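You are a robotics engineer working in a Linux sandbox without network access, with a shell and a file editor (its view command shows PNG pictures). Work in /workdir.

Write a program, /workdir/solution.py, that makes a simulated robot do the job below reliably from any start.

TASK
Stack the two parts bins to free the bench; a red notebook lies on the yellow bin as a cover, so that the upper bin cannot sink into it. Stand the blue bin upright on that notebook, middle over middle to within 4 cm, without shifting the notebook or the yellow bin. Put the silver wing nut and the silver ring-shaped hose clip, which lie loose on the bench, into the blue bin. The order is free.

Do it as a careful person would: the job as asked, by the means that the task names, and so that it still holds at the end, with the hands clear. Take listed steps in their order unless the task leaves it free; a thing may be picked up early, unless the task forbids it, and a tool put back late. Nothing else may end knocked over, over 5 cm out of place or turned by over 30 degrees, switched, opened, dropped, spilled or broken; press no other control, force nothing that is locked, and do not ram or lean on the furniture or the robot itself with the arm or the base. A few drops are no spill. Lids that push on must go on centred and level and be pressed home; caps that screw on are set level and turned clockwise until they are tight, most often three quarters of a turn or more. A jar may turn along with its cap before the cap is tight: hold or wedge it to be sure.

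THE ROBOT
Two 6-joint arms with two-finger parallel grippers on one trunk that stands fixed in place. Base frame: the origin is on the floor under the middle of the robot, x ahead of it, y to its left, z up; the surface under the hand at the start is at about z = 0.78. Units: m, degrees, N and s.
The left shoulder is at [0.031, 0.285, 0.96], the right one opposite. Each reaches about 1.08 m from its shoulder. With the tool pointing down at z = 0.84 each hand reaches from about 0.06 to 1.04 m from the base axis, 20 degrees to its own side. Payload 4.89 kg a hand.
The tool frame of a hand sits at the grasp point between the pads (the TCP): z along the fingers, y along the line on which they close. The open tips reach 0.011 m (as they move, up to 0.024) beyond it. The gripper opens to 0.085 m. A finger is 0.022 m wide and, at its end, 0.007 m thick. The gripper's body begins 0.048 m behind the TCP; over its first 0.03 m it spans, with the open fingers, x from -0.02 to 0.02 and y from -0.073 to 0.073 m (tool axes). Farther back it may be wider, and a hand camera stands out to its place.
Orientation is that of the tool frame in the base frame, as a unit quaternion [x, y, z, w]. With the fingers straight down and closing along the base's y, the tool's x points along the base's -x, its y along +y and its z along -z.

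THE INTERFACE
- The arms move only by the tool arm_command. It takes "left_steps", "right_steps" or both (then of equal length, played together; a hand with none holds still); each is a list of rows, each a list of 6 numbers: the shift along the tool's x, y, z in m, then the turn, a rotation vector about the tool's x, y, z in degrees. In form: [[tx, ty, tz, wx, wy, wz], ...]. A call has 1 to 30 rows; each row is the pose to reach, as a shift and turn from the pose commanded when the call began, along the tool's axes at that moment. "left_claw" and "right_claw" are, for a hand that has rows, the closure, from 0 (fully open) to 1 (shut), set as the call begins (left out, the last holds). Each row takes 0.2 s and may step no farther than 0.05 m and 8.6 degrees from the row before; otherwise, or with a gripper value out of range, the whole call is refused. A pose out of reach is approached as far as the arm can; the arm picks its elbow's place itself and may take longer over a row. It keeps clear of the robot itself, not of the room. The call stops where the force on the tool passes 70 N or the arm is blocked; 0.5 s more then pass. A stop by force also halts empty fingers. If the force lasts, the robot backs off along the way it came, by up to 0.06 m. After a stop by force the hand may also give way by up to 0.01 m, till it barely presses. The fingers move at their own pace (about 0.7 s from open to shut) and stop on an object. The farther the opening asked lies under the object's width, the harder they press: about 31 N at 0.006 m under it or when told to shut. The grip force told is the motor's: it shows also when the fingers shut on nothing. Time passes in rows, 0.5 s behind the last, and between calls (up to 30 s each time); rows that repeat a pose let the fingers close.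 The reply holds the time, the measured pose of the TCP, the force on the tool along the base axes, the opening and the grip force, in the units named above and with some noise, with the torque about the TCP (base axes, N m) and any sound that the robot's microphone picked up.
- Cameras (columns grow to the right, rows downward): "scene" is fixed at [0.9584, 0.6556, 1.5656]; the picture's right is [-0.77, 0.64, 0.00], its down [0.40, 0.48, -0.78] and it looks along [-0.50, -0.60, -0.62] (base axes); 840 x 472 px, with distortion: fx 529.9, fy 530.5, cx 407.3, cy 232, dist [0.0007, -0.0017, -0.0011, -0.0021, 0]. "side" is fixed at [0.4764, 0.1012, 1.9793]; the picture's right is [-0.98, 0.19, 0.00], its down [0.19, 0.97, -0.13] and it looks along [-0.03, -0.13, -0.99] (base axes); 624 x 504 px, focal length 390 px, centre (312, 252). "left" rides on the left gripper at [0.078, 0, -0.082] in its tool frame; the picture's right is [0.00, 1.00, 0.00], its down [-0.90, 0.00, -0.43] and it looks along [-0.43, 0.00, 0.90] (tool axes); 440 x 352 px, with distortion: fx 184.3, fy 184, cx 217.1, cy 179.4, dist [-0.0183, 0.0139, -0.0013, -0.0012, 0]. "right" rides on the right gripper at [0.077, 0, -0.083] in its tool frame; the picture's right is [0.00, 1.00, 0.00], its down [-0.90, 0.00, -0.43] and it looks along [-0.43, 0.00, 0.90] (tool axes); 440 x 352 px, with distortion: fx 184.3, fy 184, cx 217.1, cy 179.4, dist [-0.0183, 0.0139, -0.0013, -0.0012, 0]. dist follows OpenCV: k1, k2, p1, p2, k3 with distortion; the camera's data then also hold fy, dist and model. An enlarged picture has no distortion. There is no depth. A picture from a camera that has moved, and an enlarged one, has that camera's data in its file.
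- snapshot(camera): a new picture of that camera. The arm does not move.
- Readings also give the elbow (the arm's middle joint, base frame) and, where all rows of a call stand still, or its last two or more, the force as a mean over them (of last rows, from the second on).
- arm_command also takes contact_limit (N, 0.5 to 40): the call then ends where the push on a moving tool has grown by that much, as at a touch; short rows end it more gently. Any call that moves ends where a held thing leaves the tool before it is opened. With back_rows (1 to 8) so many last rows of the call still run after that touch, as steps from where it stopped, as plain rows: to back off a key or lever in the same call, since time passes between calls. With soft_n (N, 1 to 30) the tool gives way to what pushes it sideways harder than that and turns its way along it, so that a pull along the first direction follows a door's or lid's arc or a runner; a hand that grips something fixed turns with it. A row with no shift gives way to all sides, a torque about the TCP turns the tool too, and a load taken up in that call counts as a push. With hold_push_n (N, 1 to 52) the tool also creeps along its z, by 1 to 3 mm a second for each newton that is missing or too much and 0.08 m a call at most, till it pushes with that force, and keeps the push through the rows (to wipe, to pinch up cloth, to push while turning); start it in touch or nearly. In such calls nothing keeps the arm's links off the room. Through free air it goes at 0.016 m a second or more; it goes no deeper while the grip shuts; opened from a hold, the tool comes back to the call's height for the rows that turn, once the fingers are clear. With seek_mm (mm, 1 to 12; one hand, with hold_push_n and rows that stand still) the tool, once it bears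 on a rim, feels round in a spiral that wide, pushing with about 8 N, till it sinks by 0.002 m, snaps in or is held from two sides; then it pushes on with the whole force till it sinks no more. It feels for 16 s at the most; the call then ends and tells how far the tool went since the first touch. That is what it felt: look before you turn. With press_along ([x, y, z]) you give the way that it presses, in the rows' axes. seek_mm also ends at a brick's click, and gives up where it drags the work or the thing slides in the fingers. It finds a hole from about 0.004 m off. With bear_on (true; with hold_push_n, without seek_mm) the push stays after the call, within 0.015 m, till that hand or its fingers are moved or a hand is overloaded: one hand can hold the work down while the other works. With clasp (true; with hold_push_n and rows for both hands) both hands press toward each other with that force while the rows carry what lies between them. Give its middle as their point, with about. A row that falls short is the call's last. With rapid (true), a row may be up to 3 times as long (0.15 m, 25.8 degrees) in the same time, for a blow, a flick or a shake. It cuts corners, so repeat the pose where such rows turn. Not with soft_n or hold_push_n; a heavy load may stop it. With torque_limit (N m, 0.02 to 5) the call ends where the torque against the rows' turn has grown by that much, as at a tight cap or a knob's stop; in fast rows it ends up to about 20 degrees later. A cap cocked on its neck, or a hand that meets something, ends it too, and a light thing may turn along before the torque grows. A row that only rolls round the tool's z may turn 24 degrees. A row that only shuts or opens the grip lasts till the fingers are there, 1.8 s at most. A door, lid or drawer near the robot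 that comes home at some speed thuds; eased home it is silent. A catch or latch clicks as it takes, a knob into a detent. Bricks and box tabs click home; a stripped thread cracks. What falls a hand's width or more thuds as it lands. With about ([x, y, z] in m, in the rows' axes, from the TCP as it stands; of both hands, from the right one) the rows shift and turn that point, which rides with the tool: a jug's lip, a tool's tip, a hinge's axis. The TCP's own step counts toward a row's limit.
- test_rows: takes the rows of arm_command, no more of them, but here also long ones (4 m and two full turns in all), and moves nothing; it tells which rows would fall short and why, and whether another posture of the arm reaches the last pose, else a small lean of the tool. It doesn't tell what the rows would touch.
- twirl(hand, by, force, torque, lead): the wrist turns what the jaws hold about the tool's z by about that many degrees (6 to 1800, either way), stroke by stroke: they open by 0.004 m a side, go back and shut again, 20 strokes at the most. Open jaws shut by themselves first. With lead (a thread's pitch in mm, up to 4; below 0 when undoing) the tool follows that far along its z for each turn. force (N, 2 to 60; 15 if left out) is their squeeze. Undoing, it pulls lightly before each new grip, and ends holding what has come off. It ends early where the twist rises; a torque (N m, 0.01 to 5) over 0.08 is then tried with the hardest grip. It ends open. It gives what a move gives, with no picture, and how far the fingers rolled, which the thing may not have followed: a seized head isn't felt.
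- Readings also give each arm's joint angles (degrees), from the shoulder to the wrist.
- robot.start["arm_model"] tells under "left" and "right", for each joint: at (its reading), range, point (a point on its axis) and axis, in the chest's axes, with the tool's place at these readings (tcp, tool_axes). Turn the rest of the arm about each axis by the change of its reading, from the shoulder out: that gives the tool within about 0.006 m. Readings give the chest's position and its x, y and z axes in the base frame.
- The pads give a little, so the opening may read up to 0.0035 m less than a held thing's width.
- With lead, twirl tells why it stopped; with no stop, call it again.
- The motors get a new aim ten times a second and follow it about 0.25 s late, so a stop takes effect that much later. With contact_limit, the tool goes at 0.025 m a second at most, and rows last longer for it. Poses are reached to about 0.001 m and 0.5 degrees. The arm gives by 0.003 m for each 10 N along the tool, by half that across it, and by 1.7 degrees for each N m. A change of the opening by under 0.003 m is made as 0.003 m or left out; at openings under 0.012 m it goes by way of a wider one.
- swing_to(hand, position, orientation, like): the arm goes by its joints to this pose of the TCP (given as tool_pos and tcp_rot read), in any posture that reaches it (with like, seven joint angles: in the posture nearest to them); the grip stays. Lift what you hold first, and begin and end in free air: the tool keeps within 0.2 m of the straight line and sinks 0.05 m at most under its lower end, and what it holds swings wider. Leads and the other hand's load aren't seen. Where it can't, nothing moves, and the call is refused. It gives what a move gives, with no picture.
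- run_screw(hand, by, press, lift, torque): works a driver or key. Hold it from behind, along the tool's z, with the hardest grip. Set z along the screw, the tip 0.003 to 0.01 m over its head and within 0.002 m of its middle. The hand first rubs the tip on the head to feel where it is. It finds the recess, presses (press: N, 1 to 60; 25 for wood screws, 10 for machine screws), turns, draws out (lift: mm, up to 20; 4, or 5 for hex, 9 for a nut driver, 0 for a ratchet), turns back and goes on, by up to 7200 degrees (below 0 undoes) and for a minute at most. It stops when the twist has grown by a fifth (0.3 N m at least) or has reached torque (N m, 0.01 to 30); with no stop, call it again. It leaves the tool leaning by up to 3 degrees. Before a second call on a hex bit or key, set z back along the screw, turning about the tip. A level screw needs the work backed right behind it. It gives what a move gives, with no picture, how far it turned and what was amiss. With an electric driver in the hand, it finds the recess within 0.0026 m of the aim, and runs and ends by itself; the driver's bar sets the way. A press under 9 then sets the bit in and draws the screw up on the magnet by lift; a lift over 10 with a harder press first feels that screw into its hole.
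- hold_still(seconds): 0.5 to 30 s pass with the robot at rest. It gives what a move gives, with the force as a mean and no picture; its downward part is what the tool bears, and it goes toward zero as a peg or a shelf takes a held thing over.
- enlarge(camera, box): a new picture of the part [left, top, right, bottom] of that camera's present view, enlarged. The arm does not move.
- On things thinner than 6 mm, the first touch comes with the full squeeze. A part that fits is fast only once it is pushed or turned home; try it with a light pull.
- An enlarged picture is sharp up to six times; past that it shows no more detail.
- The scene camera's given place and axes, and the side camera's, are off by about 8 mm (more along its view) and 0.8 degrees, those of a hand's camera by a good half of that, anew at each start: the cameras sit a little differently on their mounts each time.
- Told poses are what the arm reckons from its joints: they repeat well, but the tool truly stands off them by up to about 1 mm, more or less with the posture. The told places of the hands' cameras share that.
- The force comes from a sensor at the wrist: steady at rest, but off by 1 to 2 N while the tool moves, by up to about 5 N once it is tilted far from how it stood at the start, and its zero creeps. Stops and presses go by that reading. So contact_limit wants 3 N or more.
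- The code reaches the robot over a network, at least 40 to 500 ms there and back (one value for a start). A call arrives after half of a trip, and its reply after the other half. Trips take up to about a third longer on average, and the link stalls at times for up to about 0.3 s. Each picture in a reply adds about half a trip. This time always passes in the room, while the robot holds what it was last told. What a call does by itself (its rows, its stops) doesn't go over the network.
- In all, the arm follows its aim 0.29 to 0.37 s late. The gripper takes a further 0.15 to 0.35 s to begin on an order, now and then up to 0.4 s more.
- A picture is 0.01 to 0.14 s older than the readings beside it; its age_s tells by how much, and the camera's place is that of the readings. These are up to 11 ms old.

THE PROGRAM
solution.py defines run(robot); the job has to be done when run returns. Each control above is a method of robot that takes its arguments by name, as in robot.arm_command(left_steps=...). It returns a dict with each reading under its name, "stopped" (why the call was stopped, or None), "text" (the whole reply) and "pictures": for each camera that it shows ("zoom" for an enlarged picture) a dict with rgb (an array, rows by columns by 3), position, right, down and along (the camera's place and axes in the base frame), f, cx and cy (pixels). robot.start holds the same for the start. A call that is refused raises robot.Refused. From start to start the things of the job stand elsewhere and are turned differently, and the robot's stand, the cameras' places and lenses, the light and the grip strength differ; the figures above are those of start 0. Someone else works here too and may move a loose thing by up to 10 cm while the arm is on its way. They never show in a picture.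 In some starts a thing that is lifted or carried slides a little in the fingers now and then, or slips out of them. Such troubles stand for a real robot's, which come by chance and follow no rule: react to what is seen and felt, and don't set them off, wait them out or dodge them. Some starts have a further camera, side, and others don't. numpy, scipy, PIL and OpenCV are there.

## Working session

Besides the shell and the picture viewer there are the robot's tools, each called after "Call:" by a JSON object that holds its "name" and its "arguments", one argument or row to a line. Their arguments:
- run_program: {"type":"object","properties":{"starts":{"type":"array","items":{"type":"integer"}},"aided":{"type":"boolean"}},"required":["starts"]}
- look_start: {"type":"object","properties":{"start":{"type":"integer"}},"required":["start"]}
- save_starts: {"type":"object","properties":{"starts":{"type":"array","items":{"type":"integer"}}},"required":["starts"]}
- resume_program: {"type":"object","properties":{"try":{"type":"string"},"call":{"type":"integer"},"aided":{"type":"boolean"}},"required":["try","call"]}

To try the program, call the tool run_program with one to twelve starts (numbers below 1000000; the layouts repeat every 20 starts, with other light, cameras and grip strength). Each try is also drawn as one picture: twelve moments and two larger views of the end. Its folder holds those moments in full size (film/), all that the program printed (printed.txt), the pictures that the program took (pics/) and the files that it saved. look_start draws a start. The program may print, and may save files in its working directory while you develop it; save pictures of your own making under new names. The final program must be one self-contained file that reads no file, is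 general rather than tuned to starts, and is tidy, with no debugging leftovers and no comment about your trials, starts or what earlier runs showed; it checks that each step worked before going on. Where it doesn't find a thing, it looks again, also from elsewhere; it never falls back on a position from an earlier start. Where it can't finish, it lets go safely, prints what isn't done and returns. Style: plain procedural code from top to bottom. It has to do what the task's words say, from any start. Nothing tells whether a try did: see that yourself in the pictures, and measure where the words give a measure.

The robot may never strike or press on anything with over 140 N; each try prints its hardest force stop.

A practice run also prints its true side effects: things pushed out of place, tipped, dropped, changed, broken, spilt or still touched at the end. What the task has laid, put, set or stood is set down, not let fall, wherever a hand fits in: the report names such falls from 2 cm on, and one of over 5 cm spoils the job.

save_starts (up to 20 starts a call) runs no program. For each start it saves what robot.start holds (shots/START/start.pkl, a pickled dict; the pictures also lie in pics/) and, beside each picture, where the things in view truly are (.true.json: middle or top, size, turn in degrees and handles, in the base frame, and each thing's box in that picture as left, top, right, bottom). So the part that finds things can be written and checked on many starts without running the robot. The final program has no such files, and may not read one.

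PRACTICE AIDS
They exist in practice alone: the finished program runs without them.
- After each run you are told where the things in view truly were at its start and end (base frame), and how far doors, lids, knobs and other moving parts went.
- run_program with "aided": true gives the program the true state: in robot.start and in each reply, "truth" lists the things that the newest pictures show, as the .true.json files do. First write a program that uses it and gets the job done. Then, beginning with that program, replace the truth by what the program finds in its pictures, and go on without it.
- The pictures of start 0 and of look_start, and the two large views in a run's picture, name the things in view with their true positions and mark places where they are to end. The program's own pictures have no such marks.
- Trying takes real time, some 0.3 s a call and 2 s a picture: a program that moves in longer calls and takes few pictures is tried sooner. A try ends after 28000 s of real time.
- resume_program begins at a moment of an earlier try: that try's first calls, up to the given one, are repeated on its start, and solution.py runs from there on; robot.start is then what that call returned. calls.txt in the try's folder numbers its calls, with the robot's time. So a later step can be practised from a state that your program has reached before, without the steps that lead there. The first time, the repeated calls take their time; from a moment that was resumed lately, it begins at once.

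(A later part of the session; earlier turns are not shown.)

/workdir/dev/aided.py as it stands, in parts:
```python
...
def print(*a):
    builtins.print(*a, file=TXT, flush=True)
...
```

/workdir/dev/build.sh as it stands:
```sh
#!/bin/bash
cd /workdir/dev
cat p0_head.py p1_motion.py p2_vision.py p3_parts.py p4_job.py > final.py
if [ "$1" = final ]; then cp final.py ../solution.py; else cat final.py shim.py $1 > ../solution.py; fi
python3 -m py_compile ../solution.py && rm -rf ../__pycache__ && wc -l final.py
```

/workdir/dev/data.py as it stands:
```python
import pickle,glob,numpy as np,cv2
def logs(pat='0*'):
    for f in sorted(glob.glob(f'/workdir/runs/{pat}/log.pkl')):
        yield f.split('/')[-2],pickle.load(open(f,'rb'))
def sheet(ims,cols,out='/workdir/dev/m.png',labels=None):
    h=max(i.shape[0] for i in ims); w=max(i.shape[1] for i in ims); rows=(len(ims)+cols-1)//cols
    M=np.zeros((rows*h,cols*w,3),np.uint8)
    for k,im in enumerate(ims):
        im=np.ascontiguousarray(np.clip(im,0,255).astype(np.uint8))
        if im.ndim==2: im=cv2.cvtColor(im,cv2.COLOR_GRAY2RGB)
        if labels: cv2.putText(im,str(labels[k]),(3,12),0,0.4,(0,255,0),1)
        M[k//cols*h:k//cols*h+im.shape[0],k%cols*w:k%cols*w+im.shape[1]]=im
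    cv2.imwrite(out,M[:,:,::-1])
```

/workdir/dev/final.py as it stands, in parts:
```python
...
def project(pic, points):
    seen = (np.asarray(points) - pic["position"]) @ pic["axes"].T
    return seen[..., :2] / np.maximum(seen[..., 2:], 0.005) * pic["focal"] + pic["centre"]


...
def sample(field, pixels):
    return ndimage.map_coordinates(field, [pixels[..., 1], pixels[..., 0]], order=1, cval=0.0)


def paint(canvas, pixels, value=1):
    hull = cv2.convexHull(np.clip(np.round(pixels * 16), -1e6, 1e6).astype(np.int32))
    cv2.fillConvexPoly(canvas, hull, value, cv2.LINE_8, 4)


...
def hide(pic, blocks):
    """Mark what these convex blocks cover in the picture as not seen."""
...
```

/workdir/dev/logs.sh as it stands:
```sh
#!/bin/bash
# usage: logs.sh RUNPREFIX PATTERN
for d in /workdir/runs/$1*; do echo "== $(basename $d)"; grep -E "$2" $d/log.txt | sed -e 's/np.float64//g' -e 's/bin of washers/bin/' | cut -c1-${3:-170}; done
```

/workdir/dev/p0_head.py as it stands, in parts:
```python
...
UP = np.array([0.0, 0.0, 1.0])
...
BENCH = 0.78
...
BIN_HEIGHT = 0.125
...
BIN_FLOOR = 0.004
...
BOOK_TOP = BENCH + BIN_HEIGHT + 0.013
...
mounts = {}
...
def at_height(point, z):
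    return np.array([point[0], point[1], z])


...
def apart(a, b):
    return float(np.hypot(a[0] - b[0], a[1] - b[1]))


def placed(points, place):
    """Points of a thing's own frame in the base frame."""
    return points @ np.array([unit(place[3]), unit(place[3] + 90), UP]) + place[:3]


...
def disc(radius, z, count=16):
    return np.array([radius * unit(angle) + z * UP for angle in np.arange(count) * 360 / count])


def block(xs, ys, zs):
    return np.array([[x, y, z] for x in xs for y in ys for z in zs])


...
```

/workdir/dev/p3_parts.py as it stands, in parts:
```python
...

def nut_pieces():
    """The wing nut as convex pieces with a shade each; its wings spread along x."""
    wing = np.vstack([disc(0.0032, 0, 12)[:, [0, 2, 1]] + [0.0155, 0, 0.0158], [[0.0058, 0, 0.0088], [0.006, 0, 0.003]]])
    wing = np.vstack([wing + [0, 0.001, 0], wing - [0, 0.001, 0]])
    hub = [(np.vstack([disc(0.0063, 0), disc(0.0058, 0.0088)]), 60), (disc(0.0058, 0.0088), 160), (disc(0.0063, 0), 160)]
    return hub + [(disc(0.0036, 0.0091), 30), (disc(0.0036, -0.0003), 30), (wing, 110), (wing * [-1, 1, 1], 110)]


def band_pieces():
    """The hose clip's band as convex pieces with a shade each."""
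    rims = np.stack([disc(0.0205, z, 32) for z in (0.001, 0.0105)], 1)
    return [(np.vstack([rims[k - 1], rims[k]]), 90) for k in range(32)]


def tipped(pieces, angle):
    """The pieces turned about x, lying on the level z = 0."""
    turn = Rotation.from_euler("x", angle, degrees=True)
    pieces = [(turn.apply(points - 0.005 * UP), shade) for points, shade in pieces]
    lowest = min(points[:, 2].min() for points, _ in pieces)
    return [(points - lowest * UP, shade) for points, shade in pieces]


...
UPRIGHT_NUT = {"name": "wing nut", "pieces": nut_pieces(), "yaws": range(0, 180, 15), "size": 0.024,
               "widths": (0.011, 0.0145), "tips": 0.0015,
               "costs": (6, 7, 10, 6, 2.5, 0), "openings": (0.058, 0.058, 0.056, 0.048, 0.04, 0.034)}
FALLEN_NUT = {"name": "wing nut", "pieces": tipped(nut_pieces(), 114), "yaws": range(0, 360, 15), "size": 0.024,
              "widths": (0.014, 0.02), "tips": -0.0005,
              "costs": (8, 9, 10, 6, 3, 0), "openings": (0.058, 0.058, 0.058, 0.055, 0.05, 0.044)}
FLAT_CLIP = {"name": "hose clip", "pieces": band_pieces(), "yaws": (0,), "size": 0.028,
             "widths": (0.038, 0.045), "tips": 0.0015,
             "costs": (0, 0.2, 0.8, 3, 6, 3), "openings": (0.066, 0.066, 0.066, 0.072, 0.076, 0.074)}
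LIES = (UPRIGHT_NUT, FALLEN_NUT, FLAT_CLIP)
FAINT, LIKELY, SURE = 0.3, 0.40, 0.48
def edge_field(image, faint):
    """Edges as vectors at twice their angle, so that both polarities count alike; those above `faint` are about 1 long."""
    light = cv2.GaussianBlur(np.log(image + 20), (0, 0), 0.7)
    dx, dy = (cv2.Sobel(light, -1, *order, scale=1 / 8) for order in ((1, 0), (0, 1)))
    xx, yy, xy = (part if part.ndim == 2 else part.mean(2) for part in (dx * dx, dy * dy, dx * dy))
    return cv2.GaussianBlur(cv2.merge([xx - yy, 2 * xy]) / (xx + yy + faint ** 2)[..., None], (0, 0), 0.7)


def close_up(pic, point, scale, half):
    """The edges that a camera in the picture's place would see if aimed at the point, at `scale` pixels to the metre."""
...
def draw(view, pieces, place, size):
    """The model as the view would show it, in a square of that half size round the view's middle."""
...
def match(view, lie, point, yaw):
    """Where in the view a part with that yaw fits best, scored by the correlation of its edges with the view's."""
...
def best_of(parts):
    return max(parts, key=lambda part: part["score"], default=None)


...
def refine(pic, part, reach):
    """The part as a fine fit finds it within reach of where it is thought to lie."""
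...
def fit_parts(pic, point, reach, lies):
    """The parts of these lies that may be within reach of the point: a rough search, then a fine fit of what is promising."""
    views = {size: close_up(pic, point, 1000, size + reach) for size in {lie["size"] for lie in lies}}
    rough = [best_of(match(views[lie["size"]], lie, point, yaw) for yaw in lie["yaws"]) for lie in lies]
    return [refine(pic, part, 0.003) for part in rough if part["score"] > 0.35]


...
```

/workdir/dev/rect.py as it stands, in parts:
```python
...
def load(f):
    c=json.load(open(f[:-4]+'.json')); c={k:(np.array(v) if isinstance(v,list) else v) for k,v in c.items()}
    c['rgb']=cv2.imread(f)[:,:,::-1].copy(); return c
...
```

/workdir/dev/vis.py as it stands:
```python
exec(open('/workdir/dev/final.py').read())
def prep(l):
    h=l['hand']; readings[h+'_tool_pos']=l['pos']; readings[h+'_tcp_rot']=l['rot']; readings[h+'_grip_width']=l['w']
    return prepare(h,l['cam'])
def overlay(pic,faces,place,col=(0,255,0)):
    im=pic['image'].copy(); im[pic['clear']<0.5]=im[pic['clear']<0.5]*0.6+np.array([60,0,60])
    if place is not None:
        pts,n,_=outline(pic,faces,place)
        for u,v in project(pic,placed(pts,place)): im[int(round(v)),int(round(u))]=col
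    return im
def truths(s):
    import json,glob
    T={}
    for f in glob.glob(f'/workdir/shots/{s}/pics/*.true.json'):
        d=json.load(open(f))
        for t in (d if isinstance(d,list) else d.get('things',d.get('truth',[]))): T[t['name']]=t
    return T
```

Call:
{"name": "run_program", "arguments": {
  "starts": [13],
  "aided": true
}}

```text
start 13: the program ran to its end; ended at 313 s after 193 calls; force stops 0; side effects: wing nut on the floor; hose clip on the floor; picture: runs/014_start13/film.png
truly, at the start (base frame, m): bin of washers middle [0.565, -0.42, 0.842], turned 115.0 degrees; notebook middle [0.63, 0.0, 0.911], turned -90.0 degrees; wing nut middle [0.707, 0.222, 0.79], turned -98.0 degrees; hose clip middle [0.505, 0.404, 0.786], turned 91.0 degrees; bolt middle [0.53, 0.039, 0.793], turned 90.0 degrees; bolt middle [0.551, 0.039, 0.793], turned -90.0 degrees; bolt middle [0.573, 0.039, 0.793], turned -90.0 degrees
truly, at the end (base frame, m): bin of washers middle [0.565, -0.42, 0.842], turned 115.0 degrees; notebook middle [0.63, 0.0, 0.911], turned -90.0 degrees; hose clip middle [0.754, 0.493, 0.006], turned 60.0 degrees; washer middle [0.619, -0.4, 0.785], turned 51.0 degrees
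truly, parts that move: bench scale tare button slides from 0 (shut) to 2 (open) mm: -0 at the start, -0 to -0 on the way, -0 at the end
Not done: the blue bin has not been seen standing on the middle of the notebook.
Not done: the wing nut has not been seen lying in the blue bin.
Not done: the hose clip has not been seen lying in the blue bin.
```

```bash
cd /workdir; dev/logs.sh 014 "CYCLE|MISS|GRIP|pick_part = F|Trace|Error|SHORT" 190
```

```text
== 014_start13
  15.3  CYCLE 0 wing nut [0.707, 0.222, 0.79] -98.0 0 <wing0 0.57 [ 0.707  0.223  0.78  81.   ] err 1.6>
  46.4  GRIP <wing0 0.57 [ 0.707  0.223  0.78  81.   ] err 1.6> plan ((81 0) 0.034 0) w 0.0125 0.0125 z 0.806 True [ 0.    -0.    -0.016] 0
  52.2  CYCLE 1 hose clip [0.505, 0.404, 0.786] 91.0 0 <hose2 0.75 [ 0.501  0.405  0.78  85.   ] err 1.1>
  80.0  GRIP <hose2 0.75 [ 0.501  0.405  0.78  85.   ] err 1.1> plan ((-5 0) 0.066 0) w 0.0415 0.0415 z 0.804 True [ 0.003  0.003 -0.019] 0
  86.3  CYCLE 2 wing nut [0.684, 0.191, 0.785] -144.0 114 <wing1 0.51 [ 0.683  0.195  0.78  37.   ] err 4.4>
 113.7  GRIP <wing1 0.51 [ 0.683  0.195  0.78  37.   ] err 4.4> plan ((37 0) 0.044 0) w 0.0168 0.016 z 0.8047 True [-0.    -0.003 -0.017] 101
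 119.1  CYCLE 3 hose clip [0.632, 0.199, 0.785] 27.0 175 <hose2 0.66 [  0.636   0.193   0.78  200.   ] err 10.4>
 148.5  GRIP <hose2 0.66 [  0.636   0.193   0.78  200.   ] err 10.4> plan ((-70 0) 0.066 0) w 0.0415 0.0415 z 0.8032 True [-0.005 -0.001 -0.018] 175
 153.9  CYCLE 4 wing nut [0.667, 0.25, 0.786] -173.0 90 None
 153.9  MISS
 176.4  pick_part = False
 182.1  CYCLE 5 hose clip [0.75, 0.129, 0.787] -23.0 3 <hose2 0.66 [  0.753   0.136   0.78  335.   ] err 3.7>
 215.5  GRIP <hose2 0.66 [  0.753   0.136   0.78  335.   ] err 3.7> plan ((-95 -15) 0.066 0) w 0.04 0.04 z 0.8071 True [ 0.002 -0.003 -0.022] 24
 220.9  CYCLE 6 wing nut [0.669, 0.253, 0.786] -157.0 90 None
 220.9  MISS
 250.8  GRIP <wing1 0.34 [ 0.667  0.26   0.78  34.   ] err 7.2> plan ((34 0) 0.044 0) w 0.0155 0.0155 z 0.8048 True [-0.001 -0.003 -0.018] 90
 256.2  CYCLE 7 hose clip [0.754, 0.493, 0.006] 60.0 0 None
 266.2  CYCLE 8 wing nut [0.652, 0.131, 0.785] 146.0 114 <wing1 0.54 [  0.655   0.135   0.78  328.   ] err 4.8>
 297.7  GRIP <wing1 0.54 [  0.655   0.135   0.78  328.   ] err 4.8> plan ((-52 -30) 0.048 0) w 0.0088 0.0088 z 0.8085 True [-0.009 -0.003 -0.022] 93
 302.6  CYCLE 9 wing nut [0.455, 0.032, 0.005] -121.0 114 None
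```

```bash
cd /workdir/dev; cat > t14.py <<'E'
from data import *
exec(open('vis.py').read())
ims=[];labs=[]
def turned(pieces,*angles):
    turn=Rotation.from_euler("xy",angles,degrees=True)
    pieces=[(turn.apply(p-0.005*UP),s) for p,s in pieces]; low=min(p[:,2].min() for p,_ in pieces)
    return [(p-low*UP,s) for p,s in pieces]
V={'114':tipped(nut_pieces(),114),'90':turned(nut_pieces(),90,0),'90+10':turned(nut_pieces(),90,10),'90-10':turned(nut_pieces(),90,-10),'90+18':turned(nut_pieces(),90,18),'90-18':turned(nut_pieces(),90,-18)}
for name,L in list(logs('014_start13'))+list(logs('010_start6')):
    mounts.clear(); seen=set()
    for l in L:
        pic=prep(l); t=l['truth'].get('wing nut')
        if t and t['tilt']==90 and t['centre'][2]<0.8 and t['centre'][2]>0.7 and pic['focal'][0]>600:
            point=at_height(t['centre'],BENCH); p=project(pic,point)
            if not(60<p[0]<380 and 60<p[1]<290) or (l['t'] in seen) or len(seen)>=5: continue
            seen.add(l['t']); out={}
            for k,pc in V.items():
                lie=dict(FALLEN_NUT,pieces=pc); view=close_up(pic,point,1500,0.034)
                r=best_of(match(view,lie,point,t['yaw']+y) for y in (0,180)); r=refine(pic,r,0.003); out[k]=round(r['score'],2)
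            print(name,l['t'],t['yaw'],round(r['place'][3]),out)
            s=pic['focal'][0]/np.linalg.norm(point-pic['position'])*0.03
            ims.append(cv2.resize(cv2.getRectSubPix(pic['image'],(int(2*s),int(2*s)),(float(p[0]),float(p[1]))),(180,180))); labs.append(l['t'])
sheet(ims,5,labels=labs)
E
python3 t14.py
```

```text
014_start13 119.1 -173.0 11 {'114': 0.28, '90': 0.45, '90+10': 0.44, '90-10': 0.43, '90+18': 0.38, '90-18': 0.42}
014_start13 153.9 -173.0 9 {'114': 0.27, '90': 0.46, '90+10': 0.45, '90-10': 0.44, '90+18': 0.39, '90-18': 0.43}
014_start13 164.7 -173.0 7 {'114': 0.31, '90': 0.47, '90+10': 0.46, '90-10': 0.45, '90+18': 0.41, '90-18': 0.46}
014_start13 172.5 -173.0 3 {'114': 0.42, '90': 0.5, '90+10': 0.49, '90-10': 0.49, '90+18': 0.47, '90-18': 0.48}
014_start13 174.4 -173.0 1 {'114': 0.45, '90': 0.49, '90+10': 0.48, '90-10': 0.49, '90+18': 0.44, '90-18': 0.48}
010_start6 147.8 -86.0 96 {'114': 0.39, '90': 0.58, '90+10': 0.54, '90-10': 0.55, '90+18': 0.51, '90-18': 0.46}
010_start6 196.9 -86.0 96 {'114': 0.43, '90': 0.59, '90+10': 0.55, '90-10': 0.56, '90+18': 0.53, '90-18': 0.47}
010_start6 245.9 -86.0 96 {'114': 0.39, '90': 0.57, '90+10': 0.53, '90-10': 0.54, '90+18': 0.5, '90-18': 0.46}
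010_start6 346.4 -86.0 96 {'114': 0.4, '90': 0.59, '90+10': 0.54, '90-10': 0.55, '90+18': 0.5, '90-18': 0.46}
010_start6 397.1 -86.0 96 {'114': 0.39, '90': 0.58, '90+10': 0.54, '90-10': 0.53, '90+18': 0.51, '90-18': 0.44}
```

View /workdir/dev/m.png

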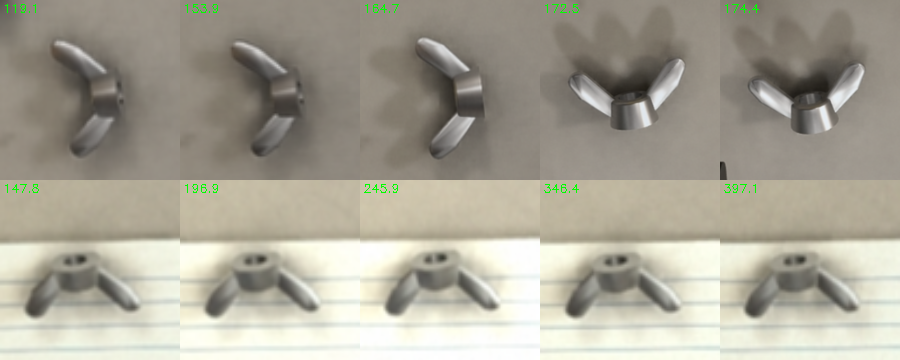

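```bash
cd /workdir/dev; cat > t15.py <<'E'
# dataset: true nut views (small crops kept as pics) and false candidates
from data import *
exec(open('vis.py').read())
LI={0:UPRIGHT_NUT,114:FALLEN_NUT,90:dict(FALLEN_NUT,pieces=tipped(nut_pieces(),90))}
D=[];seen=set()
for pat in ('009*','010*','014*'):
  for name,L in logs(pat):
    mounts.clear()
    for l in L:
        if 'dist' in l['cam'] and l['w']<0.084: continue
        pic=prep(l); t=l['truth'].get('wing nut')
        if not t or 'dist' in l['cam'] or t['tilt'] not in LI or t['centre'][2]<0.7: continue
        z=BENCH if t['centre'][2]<0.8 else BOOK_TOP+BIN_FLOOR
        if t['centre'][2]-z>0.012: continue
        point=at_height(t['centre'],z); p=project(pic,point)
        if not(40<p[0]<400 and 40<p[1]<310) or sample(pic['clear'],p[None])[0]<1: continue
        key=(name,tuple(np.round(t['centre'],2)),tuple(np.round(pic['position']/0.03).astype(int)),round(pic['focal'][0]/300))
        if key in seen: continue
        seen.add(key); lie=LI[t['tilt']]; view=close_up(pic,point,1500,0.034)
        r=refine(pic,best_of(match(view,lie,point,t['yaw']+y) for y in (0,180)),0.003)
        if r['score']>0.33: D.append(dict(name=name,tag=l['tag'].split('/')[-2:],pic=pic,tilt=t['tilt'],place=r['place'],score=r['score'],truth=t))
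print(len(D),[(k,sum(d['tilt']==k for d in D)) for k in LI])
pickle.dump(D,open('nutset.pkl','wb'))
E
python3 t15.py
cat > t16.py <<'E'
from data import *
exec(open('vis.py').read())
D=pickle.load(open('nutset.pkl','rb'))
rng=np.random.default_rng(0)
S=[d for d in D if d['tilt']]; U=[d for d in D if not d['tilt']]; S=[S[i] for i in rng.permutation(len(S))[:30]]+[U[i] for i in rng.permutation(len(U))[:45]]
for d in S: d['view']=close_up(d['pic'],d['place'][:3],2200,0.027)
def pieces(p):
    cx,cz,a,b,th,t,r0,r1,h,hole,s_side,s_top,s_hole,s_wing=p
    ring=disc(1,0,16)
    e=np.vstack([ring*[a,b,0]]+[ring*[a*.7,b*.7,0]+[0,0,s*t*.72] for s in (1,-1)])
    w=Rotation.from_euler('y',-th,degrees=True).apply(e[:,[0,2,1]])+[cx,0,cz]; w=w/1000
    r0,r1,h,hole=r0/1000,r1/1000,h/1000,hole/1000
    hub=[(np.vstack([disc(r0,0),disc(r1,h)]),s_side),(disc(r1,h),s_top),(disc(r0,0),s_top)]
    return hub+[(disc(hole,h+0.0003),s_hole),(disc(hole,-0.0003),s_hole),(w,s_wing),(w*[-1,1,1],s_wing)]
def ev(pc):
    L={k:dict(FALLEN_NUT,pieces=tipped(pc,k) if k else pc) for k in (0,90,114)}
    return np.array([match(d['view'],L[d['tilt']],d['place'][:3],d['place'][3])['score'] for d in S])
b=ev(nut_pieces()); print('old',b[:30].mean(),b[30:].mean(),b.min())
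p=np.array([11.5,12,9.5,3.6,43,1.2,6.3,5.5,8.8,3.6,60,160,30,110.]); st=np.array([.5,.5,.5,.3,3,.3,.2,.2,.3,.2,25,25,10,25])
best=ev(pieces(p)).mean(); print(best)
for it in range(5):
    for i in range(len(p)):
        for sg in (1,-1):
            imp=False
            while True:
                q=p.copy(); q[i]+=sg*st[i]
                if i>=10 and not 0<=q[i]<=245: break
                v=ev(pieces(q)).mean()
                if v>best+1e-4: p,best,imp=q,v,True
                else: break
            if imp: break
    b=ev(pieces(p)); print(it,round(best,3),np.round(p,2).tolist(),b[:30].mean(),b[30:].mean(),b.min(),flush=True)
    if it in(1,3): st=st/2
E
timeout 550 python3 t16.py
```

```text
80 [(0, 56), (114, 14), (90, 10)]
old 0.5301131069660187 0.5984959189708416 0.4258577823638916
0.5518855849901835
0 0.585 [11.5, 12.0, 9.0, 3.6, 49.0, 1.2, 7.5, 6.1, 8.8, 3.8, 85.0, 160.0, 0.0, 110.0] 0.5342396159966787 0.6237202852200239 0.4151574969291687
1 0.587 [11.5, 12.0, 9.5, 3.6, 49.0, 1.5, 7.5, 6.1, 8.8, 3.8, 85.0, 160.0, 0.0, 110.0] 0.5370574057102203 0.6246284200594976 0.4131518304347992
2 0.589 [11.5, 11.75, 9.5, 3.6, 49.0, 1.35, 7.6, 6.1, 8.65, 3.8, 85.0, 160.0, 0.0, 97.5] 0.5402272005875906 0.6258557308942844 0.42130088806152344
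3 0.589 [11.5, 11.75, 9.5, 3.6, 49.0, 1.35, 7.6, 6.1, 8.65, 3.8, 85.0, 160.0, 0.0, 97.5] 0.5402272005875906 0.6258557308942844 0.42130088806152344
4 0.589 [11.5, 11.62, 9.5, 3.6, 49.0, 1.35, 7.6, 6.1, 8.72, 3.85, 85.0, 160.0, 0.0, 103.75] 0.5424629151821136 0.6253110231497349 0.4214157164096832
```

```bash
cd /workdir/dev; python3 - <<'E'
s=open('p3_parts.py').read()
a=s.index('def nut_pieces'); b=s.index('def band_pieces')
s=s[:a]+'''def nut_pieces():
    """The wing nut as convex pieces with a shade each; its wings spread along x."""
    lens = np.vstack([disc(1, 0), disc(0.7, 1), disc(0.7, -1)])[:, [0, 2, 1]] * [0.0095, 0.001, 0.0036]
    wing = Rotation.from_euler("y", -49, degrees=True).apply(lens) + [0.0115, 0, 0.0117]
    foot, top = disc(0.0074, 0), disc(0.0061, 0.0087)
    hub = [(np.vstack([foot, top]), 85), (top, 160), (foot, 160), (disc(0.0038, 0.009), 0), (disc(0.0038, -0.0003), 0)]
    return hub + [(wing, 105), (wing * [-1, 1, 1], 105)]


'''+s[b:]
s=s.replace('''FLAT_CLIP = {''','''SIDELONG_NUT = dict(FALLEN_NUT, pieces=tipped(nut_pieces(), 90), tips=0.0005)
FLAT_CLIP = {''').replace("LIES = (UPRIGHT_NUT, FALLEN_NUT, FLAT_CLIP)","LIES = (UPRIGHT_NUT, FALLEN_NUT, SIDELONG_NUT, FLAT_CLIP)")
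open('p3_parts.py','w').write(s)
E
./build.sh x_drop.py
cat > t17.py <<'E'
# all candidates of all distinct scan pictures
from data import *
import sys,time
exec(open('vis.py').read())
C=[];seen=set();t0=time.time()
for pat in sys.argv[2:]:
  for name,L in logs(pat):
    mounts.clear()
    for l in L:
        if 'dist' in l['cam'] and l['w']<0.084: continue
        pic=prep(l); tag=l['tag'].split('/')[-1]
        if 'dist' in l['cam'] or tag not in('scan_bench','scan_bin'): continue
        T=l['truth']; key=(name,tuple(np.round(pic['position']/0.05).astype(int)),tuple(np.round(pic['axes'][2]*5).astype(int)),tuple(np.round(pic['centre']/100).astype(int)),tuple(np.round(T.get('wing nut',{'centre':[0]})['centre'],2)))
        if key in seen: continue
        seen.add(key); z=BENCH if tag=='scan_bench' else BOOK_TOP+BIN_FLOOR
        if tag=='scan_bench':
            st=np.r_[T['notebook']['centre'][:2],BOOK_TOP,90]; hide(pic,[placed(block((-0.068, 0.068), (-0.11, 0.11), (BENCH - BOOK_TOP, BIN_HEIGHT)), st)])
        for part in distinct(p for point in busy_spots(pic,z) for p in fit_parts(pic,point,0.026,LIES)):
            t=T.get(part['lie']['name']); ok=bool(t) and apart(t['centre'],part['place'])<0.015 and abs(t['centre'][2]-z)<0.03
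            view=close_up(pic,part['place'][:3],2200,0.031); 
            p=project(pic,part['place'][:3]); s=pic['focal'][0]/np.linalg.norm(part['place'][:3]-pic['position'])*0.035
            C.append(dict(name=name,tag=tag,lie=[i for i,x in enumerate(LIES) if x is part['lie']][0],place=part['place'],score=part['score'],ok=ok,tilt=t and t['tilt'],view=view,crop=cv2.resize(cv2.getRectSubPix(pic['image'],(int(2*s),int(2*s)),(float(p[0]),float(p[1]))),(110,110))))
print(len(seen),len(C),sum(c['ok'] for c in C),time.time()-t0)
pickle.dump(C,open(sys.argv[1],'wb'))
E
(python3 t17.py c1.pkl '009*' '010_start[1234]*' & python3 t17.py c2.pkl '010_start[67]' '014*'; wait)
```

```text
993 final.py
38 148 23 96.69436120986938
71 311 26 177.68438529968262
```

```bash
cd /workdir/dev; cat > t18.py <<'E'
from data import *
exec(open('vis.py').read())
C=pickle.load(open('c1.pkl','rb'))+pickle.load(open('c2.pkl','rb'))
D=pickle.load(open('nutset.pkl','rb'))
for d in D:
    k={0:0,114:1,90:2}[d['tilt']]; r=refine(d['pic'],dict(lie=LIES[k],place=d['place']),0.003)
    C.append(dict(name=d['name'],tag=d['tag'][0],lie=k,place=r['place'],score=r['score'],ok=True,view=close_up(d['pic'],r['place'][:3],2200,0.031),crop=None,tilt=d['tilt']))
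def feats(c):
    view,lie=c['view'],LIES[c['lie']]; size=int(view['centre'][0])
    E=edge_field(draw(view,lie['pieces'],c['place'],size),0.04); V=view['edges']
    dot=(E*V).sum(2); own=(E*E).sum(2); en=view['energy']
    out=[]
    pcs=[lie['pieces'][i] for i in ((0,5,6) if c['lie']<3 else range(0,32,4))]
    for j,(pts,_) in enumerate(pcs):
        m=np.zeros(dot.shape,np.float32); paint(m,project(view,placed(pts,c['place']))); m=cv2.dilate(m,cv2.getStructuringElement(cv2.MORPH_ELLIPSE,(9,9)))
        if j==0: hub=m
        elif c['lie']<3: m=m*(1-hub)
        o=(own*m).sum(); out.append(((dot*m).sum()+0.3*15)/(o+15))
    return np.array(out)
for c in C:
    c['f']=feats(c); c['m']=c['f'].min() if c['lie']<3 else np.sort(c['f'])[:2].mean()
for nm,sel in (('nut',lambda c:c['lie']<3),('clip',lambda c:c['lie']==3)):
    for w in (0,0.3,0.5,1):
        f=lambda c:(1-w)*c['score']+w*c['m']
        T=sorted(f(c) for c in C if sel(c) and c['ok']); F=sorted((f(c) for c in C if sel(c) and not c['ok'] and c['tag']=='scan_bench'),reverse=True); G=sorted((f(c) for c in C if sel(c) and not c['ok'] and c['tag']=='scan_bin'),reverse=True)
        print(nm,w,len(T),np.round(T[:8],2),'med',round(np.median(T),2),'| F',np.round(F[:8],2),'| bin',np.round(G[:3],2))
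F=sorted((c for c in C if not c['ok']),key=lambda c:-c['score'])[:24]; T=sorted((c for c in C if c['ok'] and c['crop'] is not None),key=lambda c:c['score'])[:12]
sheet([c['crop'] for c in F+T],12,labels=['%d %.2f %.2f'%(c['lie'],c['score'],c['m']) for c in F+T])
E
python3 t18.py
```

```text
nut 0 103 [0.24 0.43 0.43 0.44 0.44 0.45 0.45 0.45] med 0.6 | F [0.51 0.51 0.47 0.45 0.42 0.41 0.41 0.4 ] | bin [0.37 0.35 0.34]
nut 0.3 103 [0.18 0.4  0.42 0.43 0.44 0.45 0.45 0.45] med 0.56 | F [0.42 0.41 0.4  0.39 0.39 0.37 0.37 0.37] | bin [0.3  0.28 0.27]
nut 0.5 103 [0.13 0.36 0.37 0.38 0.38 0.38 0.4  0.41] med 0.52 | F [0.4  0.4  0.39 0.36 0.36 0.36 0.35 0.35] | bin [0.26 0.26 0.26]
nut 1 103 [0.03 0.14 0.18 0.18 0.22 0.22 0.23 0.24] med 0.45 | F [0.39 0.37 0.36 0.36 0.35 0.34 0.33 0.32] | bin [0.22 0.21 0.19]
clip 0 26 [0.45 0.49 0.49 0.5  0.5  0.51 0.52 0.53] med 0.63 | F [0.39 0.37 0.35 0.34 0.34 0.34 0.33 0.32] | bin [0.28]
clip 0.3 26 [0.33 0.35 0.35 0.36 0.37 0.38 0.38 0.44] med 0.57 | F [0.29 0.28 0.27 0.25 0.23 0.23 0.23 0.23] | bin [0.19]
clip 0.5 26 [0.25 0.26 0.26 0.27 0.28 0.28 0.28 0.34] med 0.51 | F [0.23 0.23 0.21 0.19 0.18 0.17 0.17 0.17] | bin [0.13]
clip 1 26 [0.03 0.04 0.04 0.04 0.04 0.04 0.04 0.06] med 0.4 | F [0.11 0.07 0.05 0.05 0.04 0.04 0.04 0.04] | bin [-0.02]
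```

View /workdir/dev/m.png

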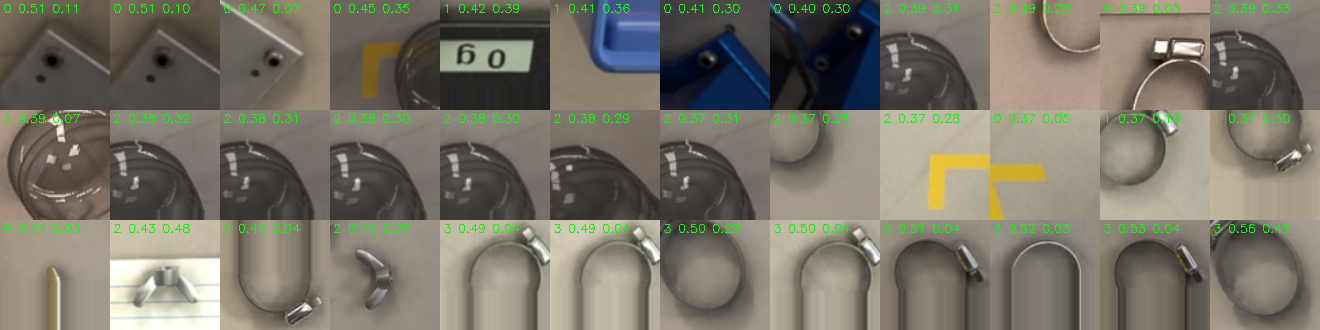

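```bash
cd /workdir/dev; ./build.sh; cat > sum.sh <<'E'
#!/bin/bash
# compact event summary of runs
for d in /workdir/runs/$1*; do echo "== $(basename $d) $(grep -c '> pick_part' $d/log.txt) picks; $(head -c 60 $d/printed.txt | head -1)"; grep -E "TRUTH|= False|plan_grasp|= None|left the tool|no stop|Error|felt_t|MOVE SHORT right.*0.795" $d/log.txt | grep -v "look_closer = None" | sed -E -e 's/np.float64//g' -e 's/bin of washers/bin/' -e 's/ +/ /g' -e 's/stopped in row [0-9]+ \([a-z]+ hand\): //' -e 's/; the comm.* w / w /' -e 's/the force on the tool changed.* w /touch w /' -e 's/MOVE SHORT //' -e 's/ F \[.*//' -e 's/felt_torque =/tq/' -e 's/plan_grasp =/plan/' | cut -c1-110 | head -${2:-24} | paste -sd'|' ; done
E
chmod +x sum.sh
```

```text
993 final.py
```

Call:
{"name": "run_program", "arguments": {
  "starts": [3,5,6,7,12,9],
  "aided": true
}}

```text
start 3: the program ran to its end; ended at 161 s after 77 calls; force stops 0; side effects: none; picture: runs/015_start3/film.png
truly, at the start (base frame, m): bin of washers middle [0.658, -0.415, 0.842], turned -42.0 degrees; notebook middle [0.63, 0.0, 0.911], turned -90.0 degrees; wing nut middle [0.557, 0.114, 0.79], turned 36.0 degrees; hose clip middle [0.658, 0.361, 0.786], turned 57.0 degrees; bin of fixture bolts middle [0.63, 0.0, 0.842], turned -90.0 degrees; bolt middle [0.529, 0.039, 0.793], turned 90.0 degrees; bolt middle [0.529, -0.021, 0.793], turned 90.0 degrees; washer middle [0.574, -0.443, 0.785], turned -92.0 degrees; washer middle [0.598, -0.439, 0.785], turned 11.0 degrees; washer middle [0.569, -0.467, 0.785], turned 148.0 degrees; clamp lever middle [0.874, -0.445, 0.954], turned to 0.0 degrees (shut 0.0, open 75.0); washer middle [0.593, -0.463, 0.785], turned 115.0 degrees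; washer middle [0.617, -0.455, 0.785], turned -105.0 degrees; washer middle [0.591, -0.487, 0.785], turned 21.0 degrees; washer middle [0.615, -0.479, 0.785], turned 108.0 degrees
truly, at the end (base frame, m): bin of washers middle [0.645, -0.002, 0.98], turned -90.0 degrees; notebook middle [0.63, 0.0, 0.911], turned -90.0 degrees; wing nut middle [0.674, -0.003, 0.931], turned -176.0 degrees; hose clip middle [0.63, -0.002, 0.928], turned 87.0 degrees
truly, parts that move: clamp lever turns from 0 (shut) to 75 (open) degrees: 0 at the start, 0 to 0 on the way, 0 at the end; front hold-down finger turns from 0 (shut) to 80 (open) degrees: 0 at the start, 0 to 0 on the way, 0 at the end; black star knob turns from 0 (shut) to 270 (open) degrees: 0 at the start, 0 to 0 on the way, 0 at the end; front probe tip slides from 0 (shut) to 4 (open) mm: 3.2 at the start, 3.2 to 3.2 on the way, 3.2 at the end; brass thumb screw turns from 0 (shut) to 360 (open) degrees: 0 at the start, 0 to 0 on the way, 0 at the end
Done: the blue bin stands on the notebook, with the wing nut and the hose clip in it.

start 5: the program ran to its end; ended at 162 s after 81 calls; force stops 0; side effects: none; picture: runs/015_start5/film.png
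truly, at the start (base frame, m): bin of washers middle [0.717, -0.317, 0.842], turned 100.0 degrees; notebook middle [0.68, 0.0, 0.911], turned -90.0 degrees; wing nut middle [0.561, 0.152, 0.79], turned -33.0 degrees; hose clip middle [0.641, 0.279, 0.786], turned 80.0 degrees
truly, at the end (base frame, m): bin of washers middle [0.678, -0.005, 0.98], turned 90.0 degrees; notebook middle [0.68, 0.0, 0.911], turned -90.0 degrees; wing nut middle [0.64, -0.005, 0.931], turned -180.0 degrees; hose clip middle [0.695, -0.004, 0.928], turned -103.0 degrees
truly, parts that move: clamp lever turns from 0 (shut) to 75 (open) degrees: 0 at the start, 0 to 0 on the way, 0 at the end; black star knob turns from 0 (shut) to 270 (open) degrees: 0 at the start, 0 to 0 on the way, 0 at the end; front hold-down finger turns from 0 (shut) to 80 (open) degrees: 0 at the start, 0 to 0 on the way, 0 at the end; front probe tip slides from 0 (shut) to 4 (open) mm: 3.2 at the start, 3.2 to 3.2 on the way, 3.2 at the end; brass thumb screw turns from 0 (shut) to 360 (open) degrees: 0 at the start, 0 to 0 on the way, 0 at the end
Done: the blue bin stands on the notebook, with the wing nut and the hose clip in it.

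start 6: the program ran to its end; ended at 290 s after 137 calls; force stops 0; side effects: none; picture: runs/015_start6/film.png
truly, at the start (base frame, m): bin of washers middle [0.649, -0.537, 0.842], turned -98.0 degrees; notebook middle [0.68, -0.05, 0.911], turned -90.0 degrees; wing nut middle [0.539, 0.094, 0.79], turned -100.0 degrees; hose clip middle [0.682, 0.342, 0.786], turned -139.0 degrees; washer middle [0.559, -0.469, 0.785], turned -111.0 degrees; washer middle [0.556, -0.493, 0.785], turned 92.0 degrees; washer middle [0.579, -0.484, 0.785], turned -148.0 degrees; washer middle [0.573, -0.51, 0.785], turned 59.0 degrees; washer middle [0.596, -0.501, 0.785], turned -45.0 degrees; washer middle [0.552, -0.522, 0.785], turned -35.0 degrees; washer middle [0.593, -0.525, 0.785], turned -161.0 degrees; washer middle [0.571, -0.537, 0.785], turned 52.0 degrees; washer middle [0.549, -0.546, 0.785], turned 133.0 degrees; washer middle [0.568, -0.562, 0.785], turned -128.0 degrees; washer middle [0.545, -0.572, 0.785], turned 8.0 degrees; washer middle [0.579, -0.584, 0.785], turned 28.0 degrees
truly, at the end (base frame, m): bin of washers middle [0.683, -0.056, 0.98], turned -90.0 degrees; notebook middle [0.68, -0.05, 0.911], turned -90.0 degrees; wing nut middle [0.728, -0.054, 0.927], turned -2.0 degrees; hose clip middle [0.663, 0.141, 0.804], turned -75.0 degrees
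truly, parts that move: clamp lever turns from 0 (shut) to 75 (open) degrees: 0 at the start, 0 to 0 on the way, 0 at the end; front hold-down finger turns from 0 (shut) to 80 (open) degrees: 0 at the start, 0 to 0 on the way, 0 at the end; black star knob turns from 0 (shut) to 270 (open) degrees: 0 at the start, 0 to 0 on the way, 0 at the end; front probe tip slides from 0 (shut) to 4 (open) mm: 3.2 at the start, 3.2 to 3.2 on the way, 3.2 at the end; brass thumb screw turns from 0 (shut) to 360 (open) degrees: 0 at the start, 0 to 0 on the way, 0 at the end
Not done: the hose clip has not been seen lying in the blue bin.

start 7: the program ran to its end; ended at 235 s after 110 calls; force stops 0; side effects: none; picture: runs/015_start7/film.png
truly, at the start (base frame, m): bin of washers middle [0.643, -0.515, 0.842], turned -57.0 degrees; notebook middle [0.68, -0.05, 0.911], turned -90.0 degrees; wing nut middle [0.729, 0.051, 0.79], turned -2.0 degrees; hose clip middle [0.546, 0.383, 0.786], turned -93.0 degrees
truly, at the end (base frame, m): bin of washers middle [0.682, -0.052, 0.98], turned -90.0 degrees; notebook middle [0.68, -0.05, 0.911], turned -90.0 degrees; wing nut middle [0.714, -0.054, 0.931], turned 7.0 degrees; hose clip middle [0.656, -0.052, 0.93], turned -87.0 degrees
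truly, parts that move: clamp lever turns from 0 (shut) to 75 (open) degrees: 0 at the start, 0 to 0 on the way, 0 at the end; front hold-down finger turns from 0 (shut) to 80 (open) degrees: 0 at the start, 0 to 0 on the way, 0 at the end; black star knob turns from 0 (shut) to 270 (open) degrees: 0 at the start, 0 to 0 on the way, 0 at the end; brass thumb screw turns from 0 (shut) to 360 (open) degrees: 0 at the start, 0 to 0 on the way, 0 at the end
Done: the blue bin stands on the notebook, with the wing nut and the hose clip in it.

start 12: the program ran to its end; ended at 178 s after 77 calls; force stops 0; side effects: none; picture: runs/015_start12/film.png
truly, at the start (base frame, m): bin of washers middle [0.646, -0.213, 0.842], turned -76.0 degrees; notebook middle [0.58, 0.0, 0.911], turned -90.0 degrees; wing nut middle [0.518, 0.154, 0.79], turned -158.0 degrees; hose clip middle [0.627, 0.197, 0.786], turned -133.0 degrees; bin of fixture bolts middle [0.58, 0.0, 0.842], turned -90.0 degrees; bolt middle [0.501, 0.039, 0.793], turned -90.0 degrees; bolt middle [0.479, 0.039, 0.793], turned 90.0 degrees; bolt middle [0.501, -0.021, 0.793], turned -90.0 degrees; bolt middle [0.479, -0.021, 0.793], turned 90.0 degrees; washer middle [0.537, -0.183, 0.785], turned -89.0 degrees; bolt middle [0.652, -0.021, 0.793], turned -90.0 degrees; washer middle [0.543, -0.207, 0.785], turned 114.0 degrees; washer middle [0.561, -0.19, 0.785], turned -126.0 degrees; washer middle [0.55, -0.236, 0.785], turned -13.0 degrees; washer middle [0.566, -0.216, 0.785], turned 81.0 degrees; washer middle [0.583, -0.199, 0.785], turned -23.0 degrees
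truly, at the end (base frame, m): bin of washers middle [0.593, -0.006, 0.98], turned -90.0 degrees; notebook middle [0.58, 0.0, 0.911], turned -90.0 degrees; wing nut middle [0.635, -0.006, 0.931], turned -1.0 degrees; hose clip middle [0.571, -0.005, 0.929], turned -103.0 degrees; clamp lever middle [0.824, -0.445, 0.954], turned to 0.0 degrees (shut 0.0, open 75.0)
truly, parts that move: clamp lever turns from 0 (shut) to 75 (open) degrees: 0 at the start, 0 to 0 on the way, 0 at the end; front hold-down finger turns from 0 (shut) to 80 (open) degrees: 0 at the start, 0 to 0 on the way, 0 at the end; front probe tip slides from 0 (shut) to 4 (open) mm: 3.2 at the start, 3.2 to 3.2 on the way, 3.2 at the end; black star knob turns from 0 (shut) to 270 (open) degrees: 0 at the start, 0 to 0 on the way, 0 at the end; brass thumb screw turns from 0 (shut) to 360 (open) degrees: 0 at the start, 0 to 0 on the way, 0 at the end
Done: the blue bin stands on the notebook, with the wing nut and the hose clip in it.

start 9: the program ran to its end; ended at 222 s after 100 calls; force stops 0; side effects: none; picture: runs/015_start9/film.png
truly, at the start (base frame, m): bin of washers middle [0.561, -0.42, 0.842], turned 154.0 degrees; notebook middle [0.63, 0.0, 0.911], turned -90.0 degrees; wing nut middle [0.471, 0.273, 0.79], turned -82.0 degrees; hose clip middle [0.582, 0.342, 0.786], turned 50.0 degrees; bottle cap middle [0.9, 0.366, 1.0], turned -60.0 degrees; bolt middle [0.573, 0.039, 0.793], turned -90.0 degrees; bolt middle [0.551, 0.039, 0.793], turned -90.0 degrees; bin of fixture bolts middle [0.63, 0.0, 0.842], turned -90.0 degrees; tall bottle middle [0.9, 0.366, 0.893], turned -60.0 degrees; bolt middle [0.53, 0.039, 0.793], turned 90.0 degrees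; test card middle [0.8, 0.216, 0.781], turned -86.0 degrees
truly, at the end (base frame, m): bin of washers middle [0.635, -0.002, 0.98], turned 90.0 degrees; notebook middle [0.63, 0.0, 0.911], turned -90.0 degrees; wing nut middle [0.595, -0.003, 0.931], turned 1.0 degrees; hose clip middle [0.654, -0.001, 0.928], turned -100.0 degrees
truly, parts that move: clamp lever turns from 0 (shut) to 75 (open) degrees: 0 at the start, 0 to 0 on the way, 0 at the end
Done: the blue bin stands on the notebook, with the wing nut and the hose clip in it.
```

```bash
cd /workdir; dev/sum.sh 015
```

```text
== 015_start12 2 picks; Done: the blue bin stands on the notebook, with the wing nut
 35.4 tq 0.04154| 45.3 tq 0.081| 58.4 right [ 0.5676 -0.0778 0.795 ] [ 0.5683 -0.0775 1.0116] touch w 0.0028| 70.1 TRUTH bin [0.593, -0.005, 0.98] -90.0 0| 74.6 plan ((-136 -5) 0.038 0)| 118.1 TRUTH wing nut [0.636, -0.007, 1.072] -2.0 5| 131.7 TRUTH wing nut [0.635, -0.006, 0.931] -1.0 0| 131.7 plan ((-40 0) 0.066 0)| 158.8 TRUTH hose clip [0.571, -0.006, 1.071] -101.0 1| 171.9 TRUTH hose clip [0.571, -0.005, 0.929] -103.0 3
== 015_start3 2 picks; Done: the blue bin stands on the notebook, with the wing nut
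 31.2 tq -0.04286| 39.9 tq 0.1073| 54.0 right [0.6187 0.0716 0.795 ] [0.6187 0.0705 1.0023] touch w 0.0027| 65.7 TRUTH bin [0.645, -0.002, 0.98] -90.0 0| 69.8 plan ((-113 -30) 0.04 0)| 109.8 TRUTH wing nut [0.682, -0.003, 1.071] -177.0 30| 121.5 TRUTH wing nut [0.674, -0.003, 0.931] -176.0 0| 121.5 plan ((-30 0) 0.066 0)| 145.2 TRUTH hose clip [0.631, -0.003, 1.07] 87.0 1| 156.9 TRUTH hose clip [0.63, -0.002, 0.928] 87.0 0
== 015_start5 2 picks; Done: the blue bin stands on the notebook, with the wing nut
 28.1 tq -0.04766| 36.3 tq -0.01943| 48.7 right [ 0.6965 -0.0764 0.795 ] [ 0.6971 -0.0773 1.0081] touch w 0.0029| 59.2 TRUTH bin [0.678, -0.005, 0.98] 90.0 0| 62.6 plan ((-30 -5) 0.034 0)| 97.0 TRUTH wing nut [0.638, -0.006, 1.072] -178.0 5| 114.0 TRUTH wing nut [0.64, -0.005, 0.931] -180.0 0| 114.0 plan ((0 0) 0.066 0)| 140.4 TRUTH hose clip [0.695, -0.004, 1.071] -100.0 0| 157.5 TRUTH hose clip [0.695, -0.004, 0.928] -103.0 0
== 015_start6 3 picks; Not done: the hose clip has not been seen lying in the blue 
 34.9 tq 0.02973| 43.6 tq 0.02937| 58.5 right [ 0.6664 -0.1285 0.795 ] [ 0.6667 -0.1283 1.0132] touch w 0.0029| 69.7 TRUTH bin [0.683, -0.056, 0.98] -90.0 0| 73.5 plan ((-99 -10) 0.034 0)| 110.7 left [0.7293 0.1433 1.088 ] [0.7296 0.1432 0.9295] the held thing left the tool w 0.0| 110.7 carry_part = False| 115.6 TRUTH wing nut [0.656, 0.156, 0.785] 2.0 114| 115.6 plan ((2 0) 0.044 0)| 150.5 TRUTH wing nut [0.728, -0.055, 1.069] -2.0 114| 163.0 TRUTH wing nut [0.728, -0.054, 0.927] -2.0 114| 163.0 plan ((-50 0) 0.066 0)| 183.4 left [0.668 0.1423 1.088 ] [0.6689 0.1418 0.9299] the held thing left the tool w 0.0036| 183.4 carry_part = False| 188.3 TRUTH hose clip [0.663, 0.141, 0.804] -75.0 92| 277.0 find_part = None| 277.0 put_in_bin = False
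== 015_start7 4 picks; Done: the blue bin stands on the notebook, with the wing nut
 32.5 tq 0.01119| 41.6 tq 0.05759| 56.1 right [0.6619 0.0205 0.795 ] [0.6617 0.0199 1.0049] touch w 0.0029| 68.0 TRUTH bin [0.682, -0.052, 0.98] -90.0 0| 72.1 plan ((-92 -30) 0.058 0)| 116.2 TRUTH wing nut [0.729, 0.12, 0.79] -2.0 0| 116.2 plan ((0 0) 0.034 0)| 137.1 TRUTH wing nut [0.794, 0.101, 0.79] 4.0 0| 139.0 pick_part = False| 142.8 plan ((-22 -35) 0.04 0)| 181.2 TRUTH wing nut [0.721, -0.052, 1.066] 5.0 34| 192.9 TRUTH wing nut [0.714, -0.054, 0.931] 7.0 0| 192.9 plan ((-5 0) 0.066 0)| 218.0 TRUTH hose clip [0.658, -0.053, 1.07] -87.0 1| 230.0 TRUTH hose clip [0.656, -0.052, 0.93] -87.0 3
== 015_start9 3 picks; Done: the blue bin stands on the notebook, with the wing nut
 31.0 tq 0.02629| 39.6 tq -0.04037| 53.9 right [0.6513 0.0713 0.795 ] [0.6504 0.0701 1.0092] touch w 0.0029| 65.7 TRUTH bin [0.635, -0.002, 0.98] 90.0 0| 69.6 plan ((-83 0) 0.034 0)| 103.7 left [0.5957 0.1983 1.088 ] [0.5949 0.1986 0.9823] the held thing left the tool w 0.0| 103.7 carry_part = False| 114.4 TRUTH wing nut [0.594, 0.198, 0.79] -173.0 0| 114.4 plan ((7 0) 0.034 0)| 154.8 TRUTH wing nut [0.595, -0.002, 1.073] 0.0 0| 172.6 TRUTH wing nut [0.595, -0.003, 0.931] 1.0 0| 172.6 plan ((-35 0) 0.066 0)| 199.3 TRUTH hose clip [0.654, -0.001, 1.071] -99.0 1| 217.5 TRUTH hose clip [0.654, -0.001, 0.928] -100.0 0
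```

```bash
cd /workdir/dev; grep -hE "outline score|follow_bin =|spot_bin =" ../runs/015_start{3,12}/log.txt | sed -n '3,8p;15,20p' | cut -c1-90; cat > t19.py <<'E'
from data import *
exec(open('vis.py').read())
ims=[];labs=[]
for name,L in logs('015_start6'):
    mounts.clear(); seen=set()
    for l in L:
        pic=prep(l); t=l['truth'].get('hose clip')
        if t and t['tilt']>80 and 'dist' not in l['cam']:
            point=at_height(t['centre'],BENCH); p=project(pic,np.array(t['centre']))
            if not(50<p[0]<390 and 50<p[1]<300): continue
            out={}
            for dz in (0,0.003,0.006):
                lie=dict(FALLEN_NUT,pieces=[(q+dz*UP,s) for q,s in tipped(band_pieces(),90)],size=0.045,yaws=range(0,180,15)); view=close_up(pic,point,1000,0.06)
                r=best_of(match(view,lie,point,y) for y in lie['yaws']); r0=r['score']; r=refine(pic,r,0.003); out[dz]=(round(r0,2),round(r['score'],2),np.round(r['place'][[0,1,3]],3).tolist())
            print(l['t'],t['centre'],t['yaw'],t['size'],out)
            s=pic['focal'][0]/np.linalg.norm(point-pic['position'])*0.04
            ims.append(cv2.resize(cv2.getRectSubPix(pic['image'],(int(2*s),int(2*s)),(float(p[0]),float(p[1]))),(200,200))); labs.append(l['t'])
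sheet(ims,6,labels=labs)
E
python3 t19.py
```

```text
  18.9    outline score 0.99 err [-15.7  -7.2]
  18.9   spot_bin = [  0.6423  -0.4222   0.78   316.8214]
  22.6    outline score 0.96 err [ -4.  -12.4]
  22.6   spot_bin = [  0.654   -0.4274   0.78   317.1278]
  27.2    outline score 0.85 err [ -3.1 -13. ]
  27.2   follow_bin = [  0.6549  -0.428    0.78   317.4385]
   5.4     outline score 0.98 err [-9.4 -1.3]
  13.4    outline score 0.97 err [ 2.2 -4.9]
  21.4    outline score 0.91 err [-5.5 -0.4]
  21.4   spot_bin = [  0.6405  -0.2134   0.78   283.6565]
  24.8    outline score 0.91 err [-6.1 -5.6]
  24.8   spot_bin = [  0.6399  -0.2186   0.78   284.3923]
227.9 [0.663, 0.141, 0.804] -75.0 [0.042, 0.049, 0.012] {0: (0.45, 0.51, [0.668, 0.143, 105.0]), 0.003: (0.45, 0.52, [0.667, 0.141, 105.0]), 0.006: (0.45, 0.52, [0.666, 0.14, 105.0])}
```

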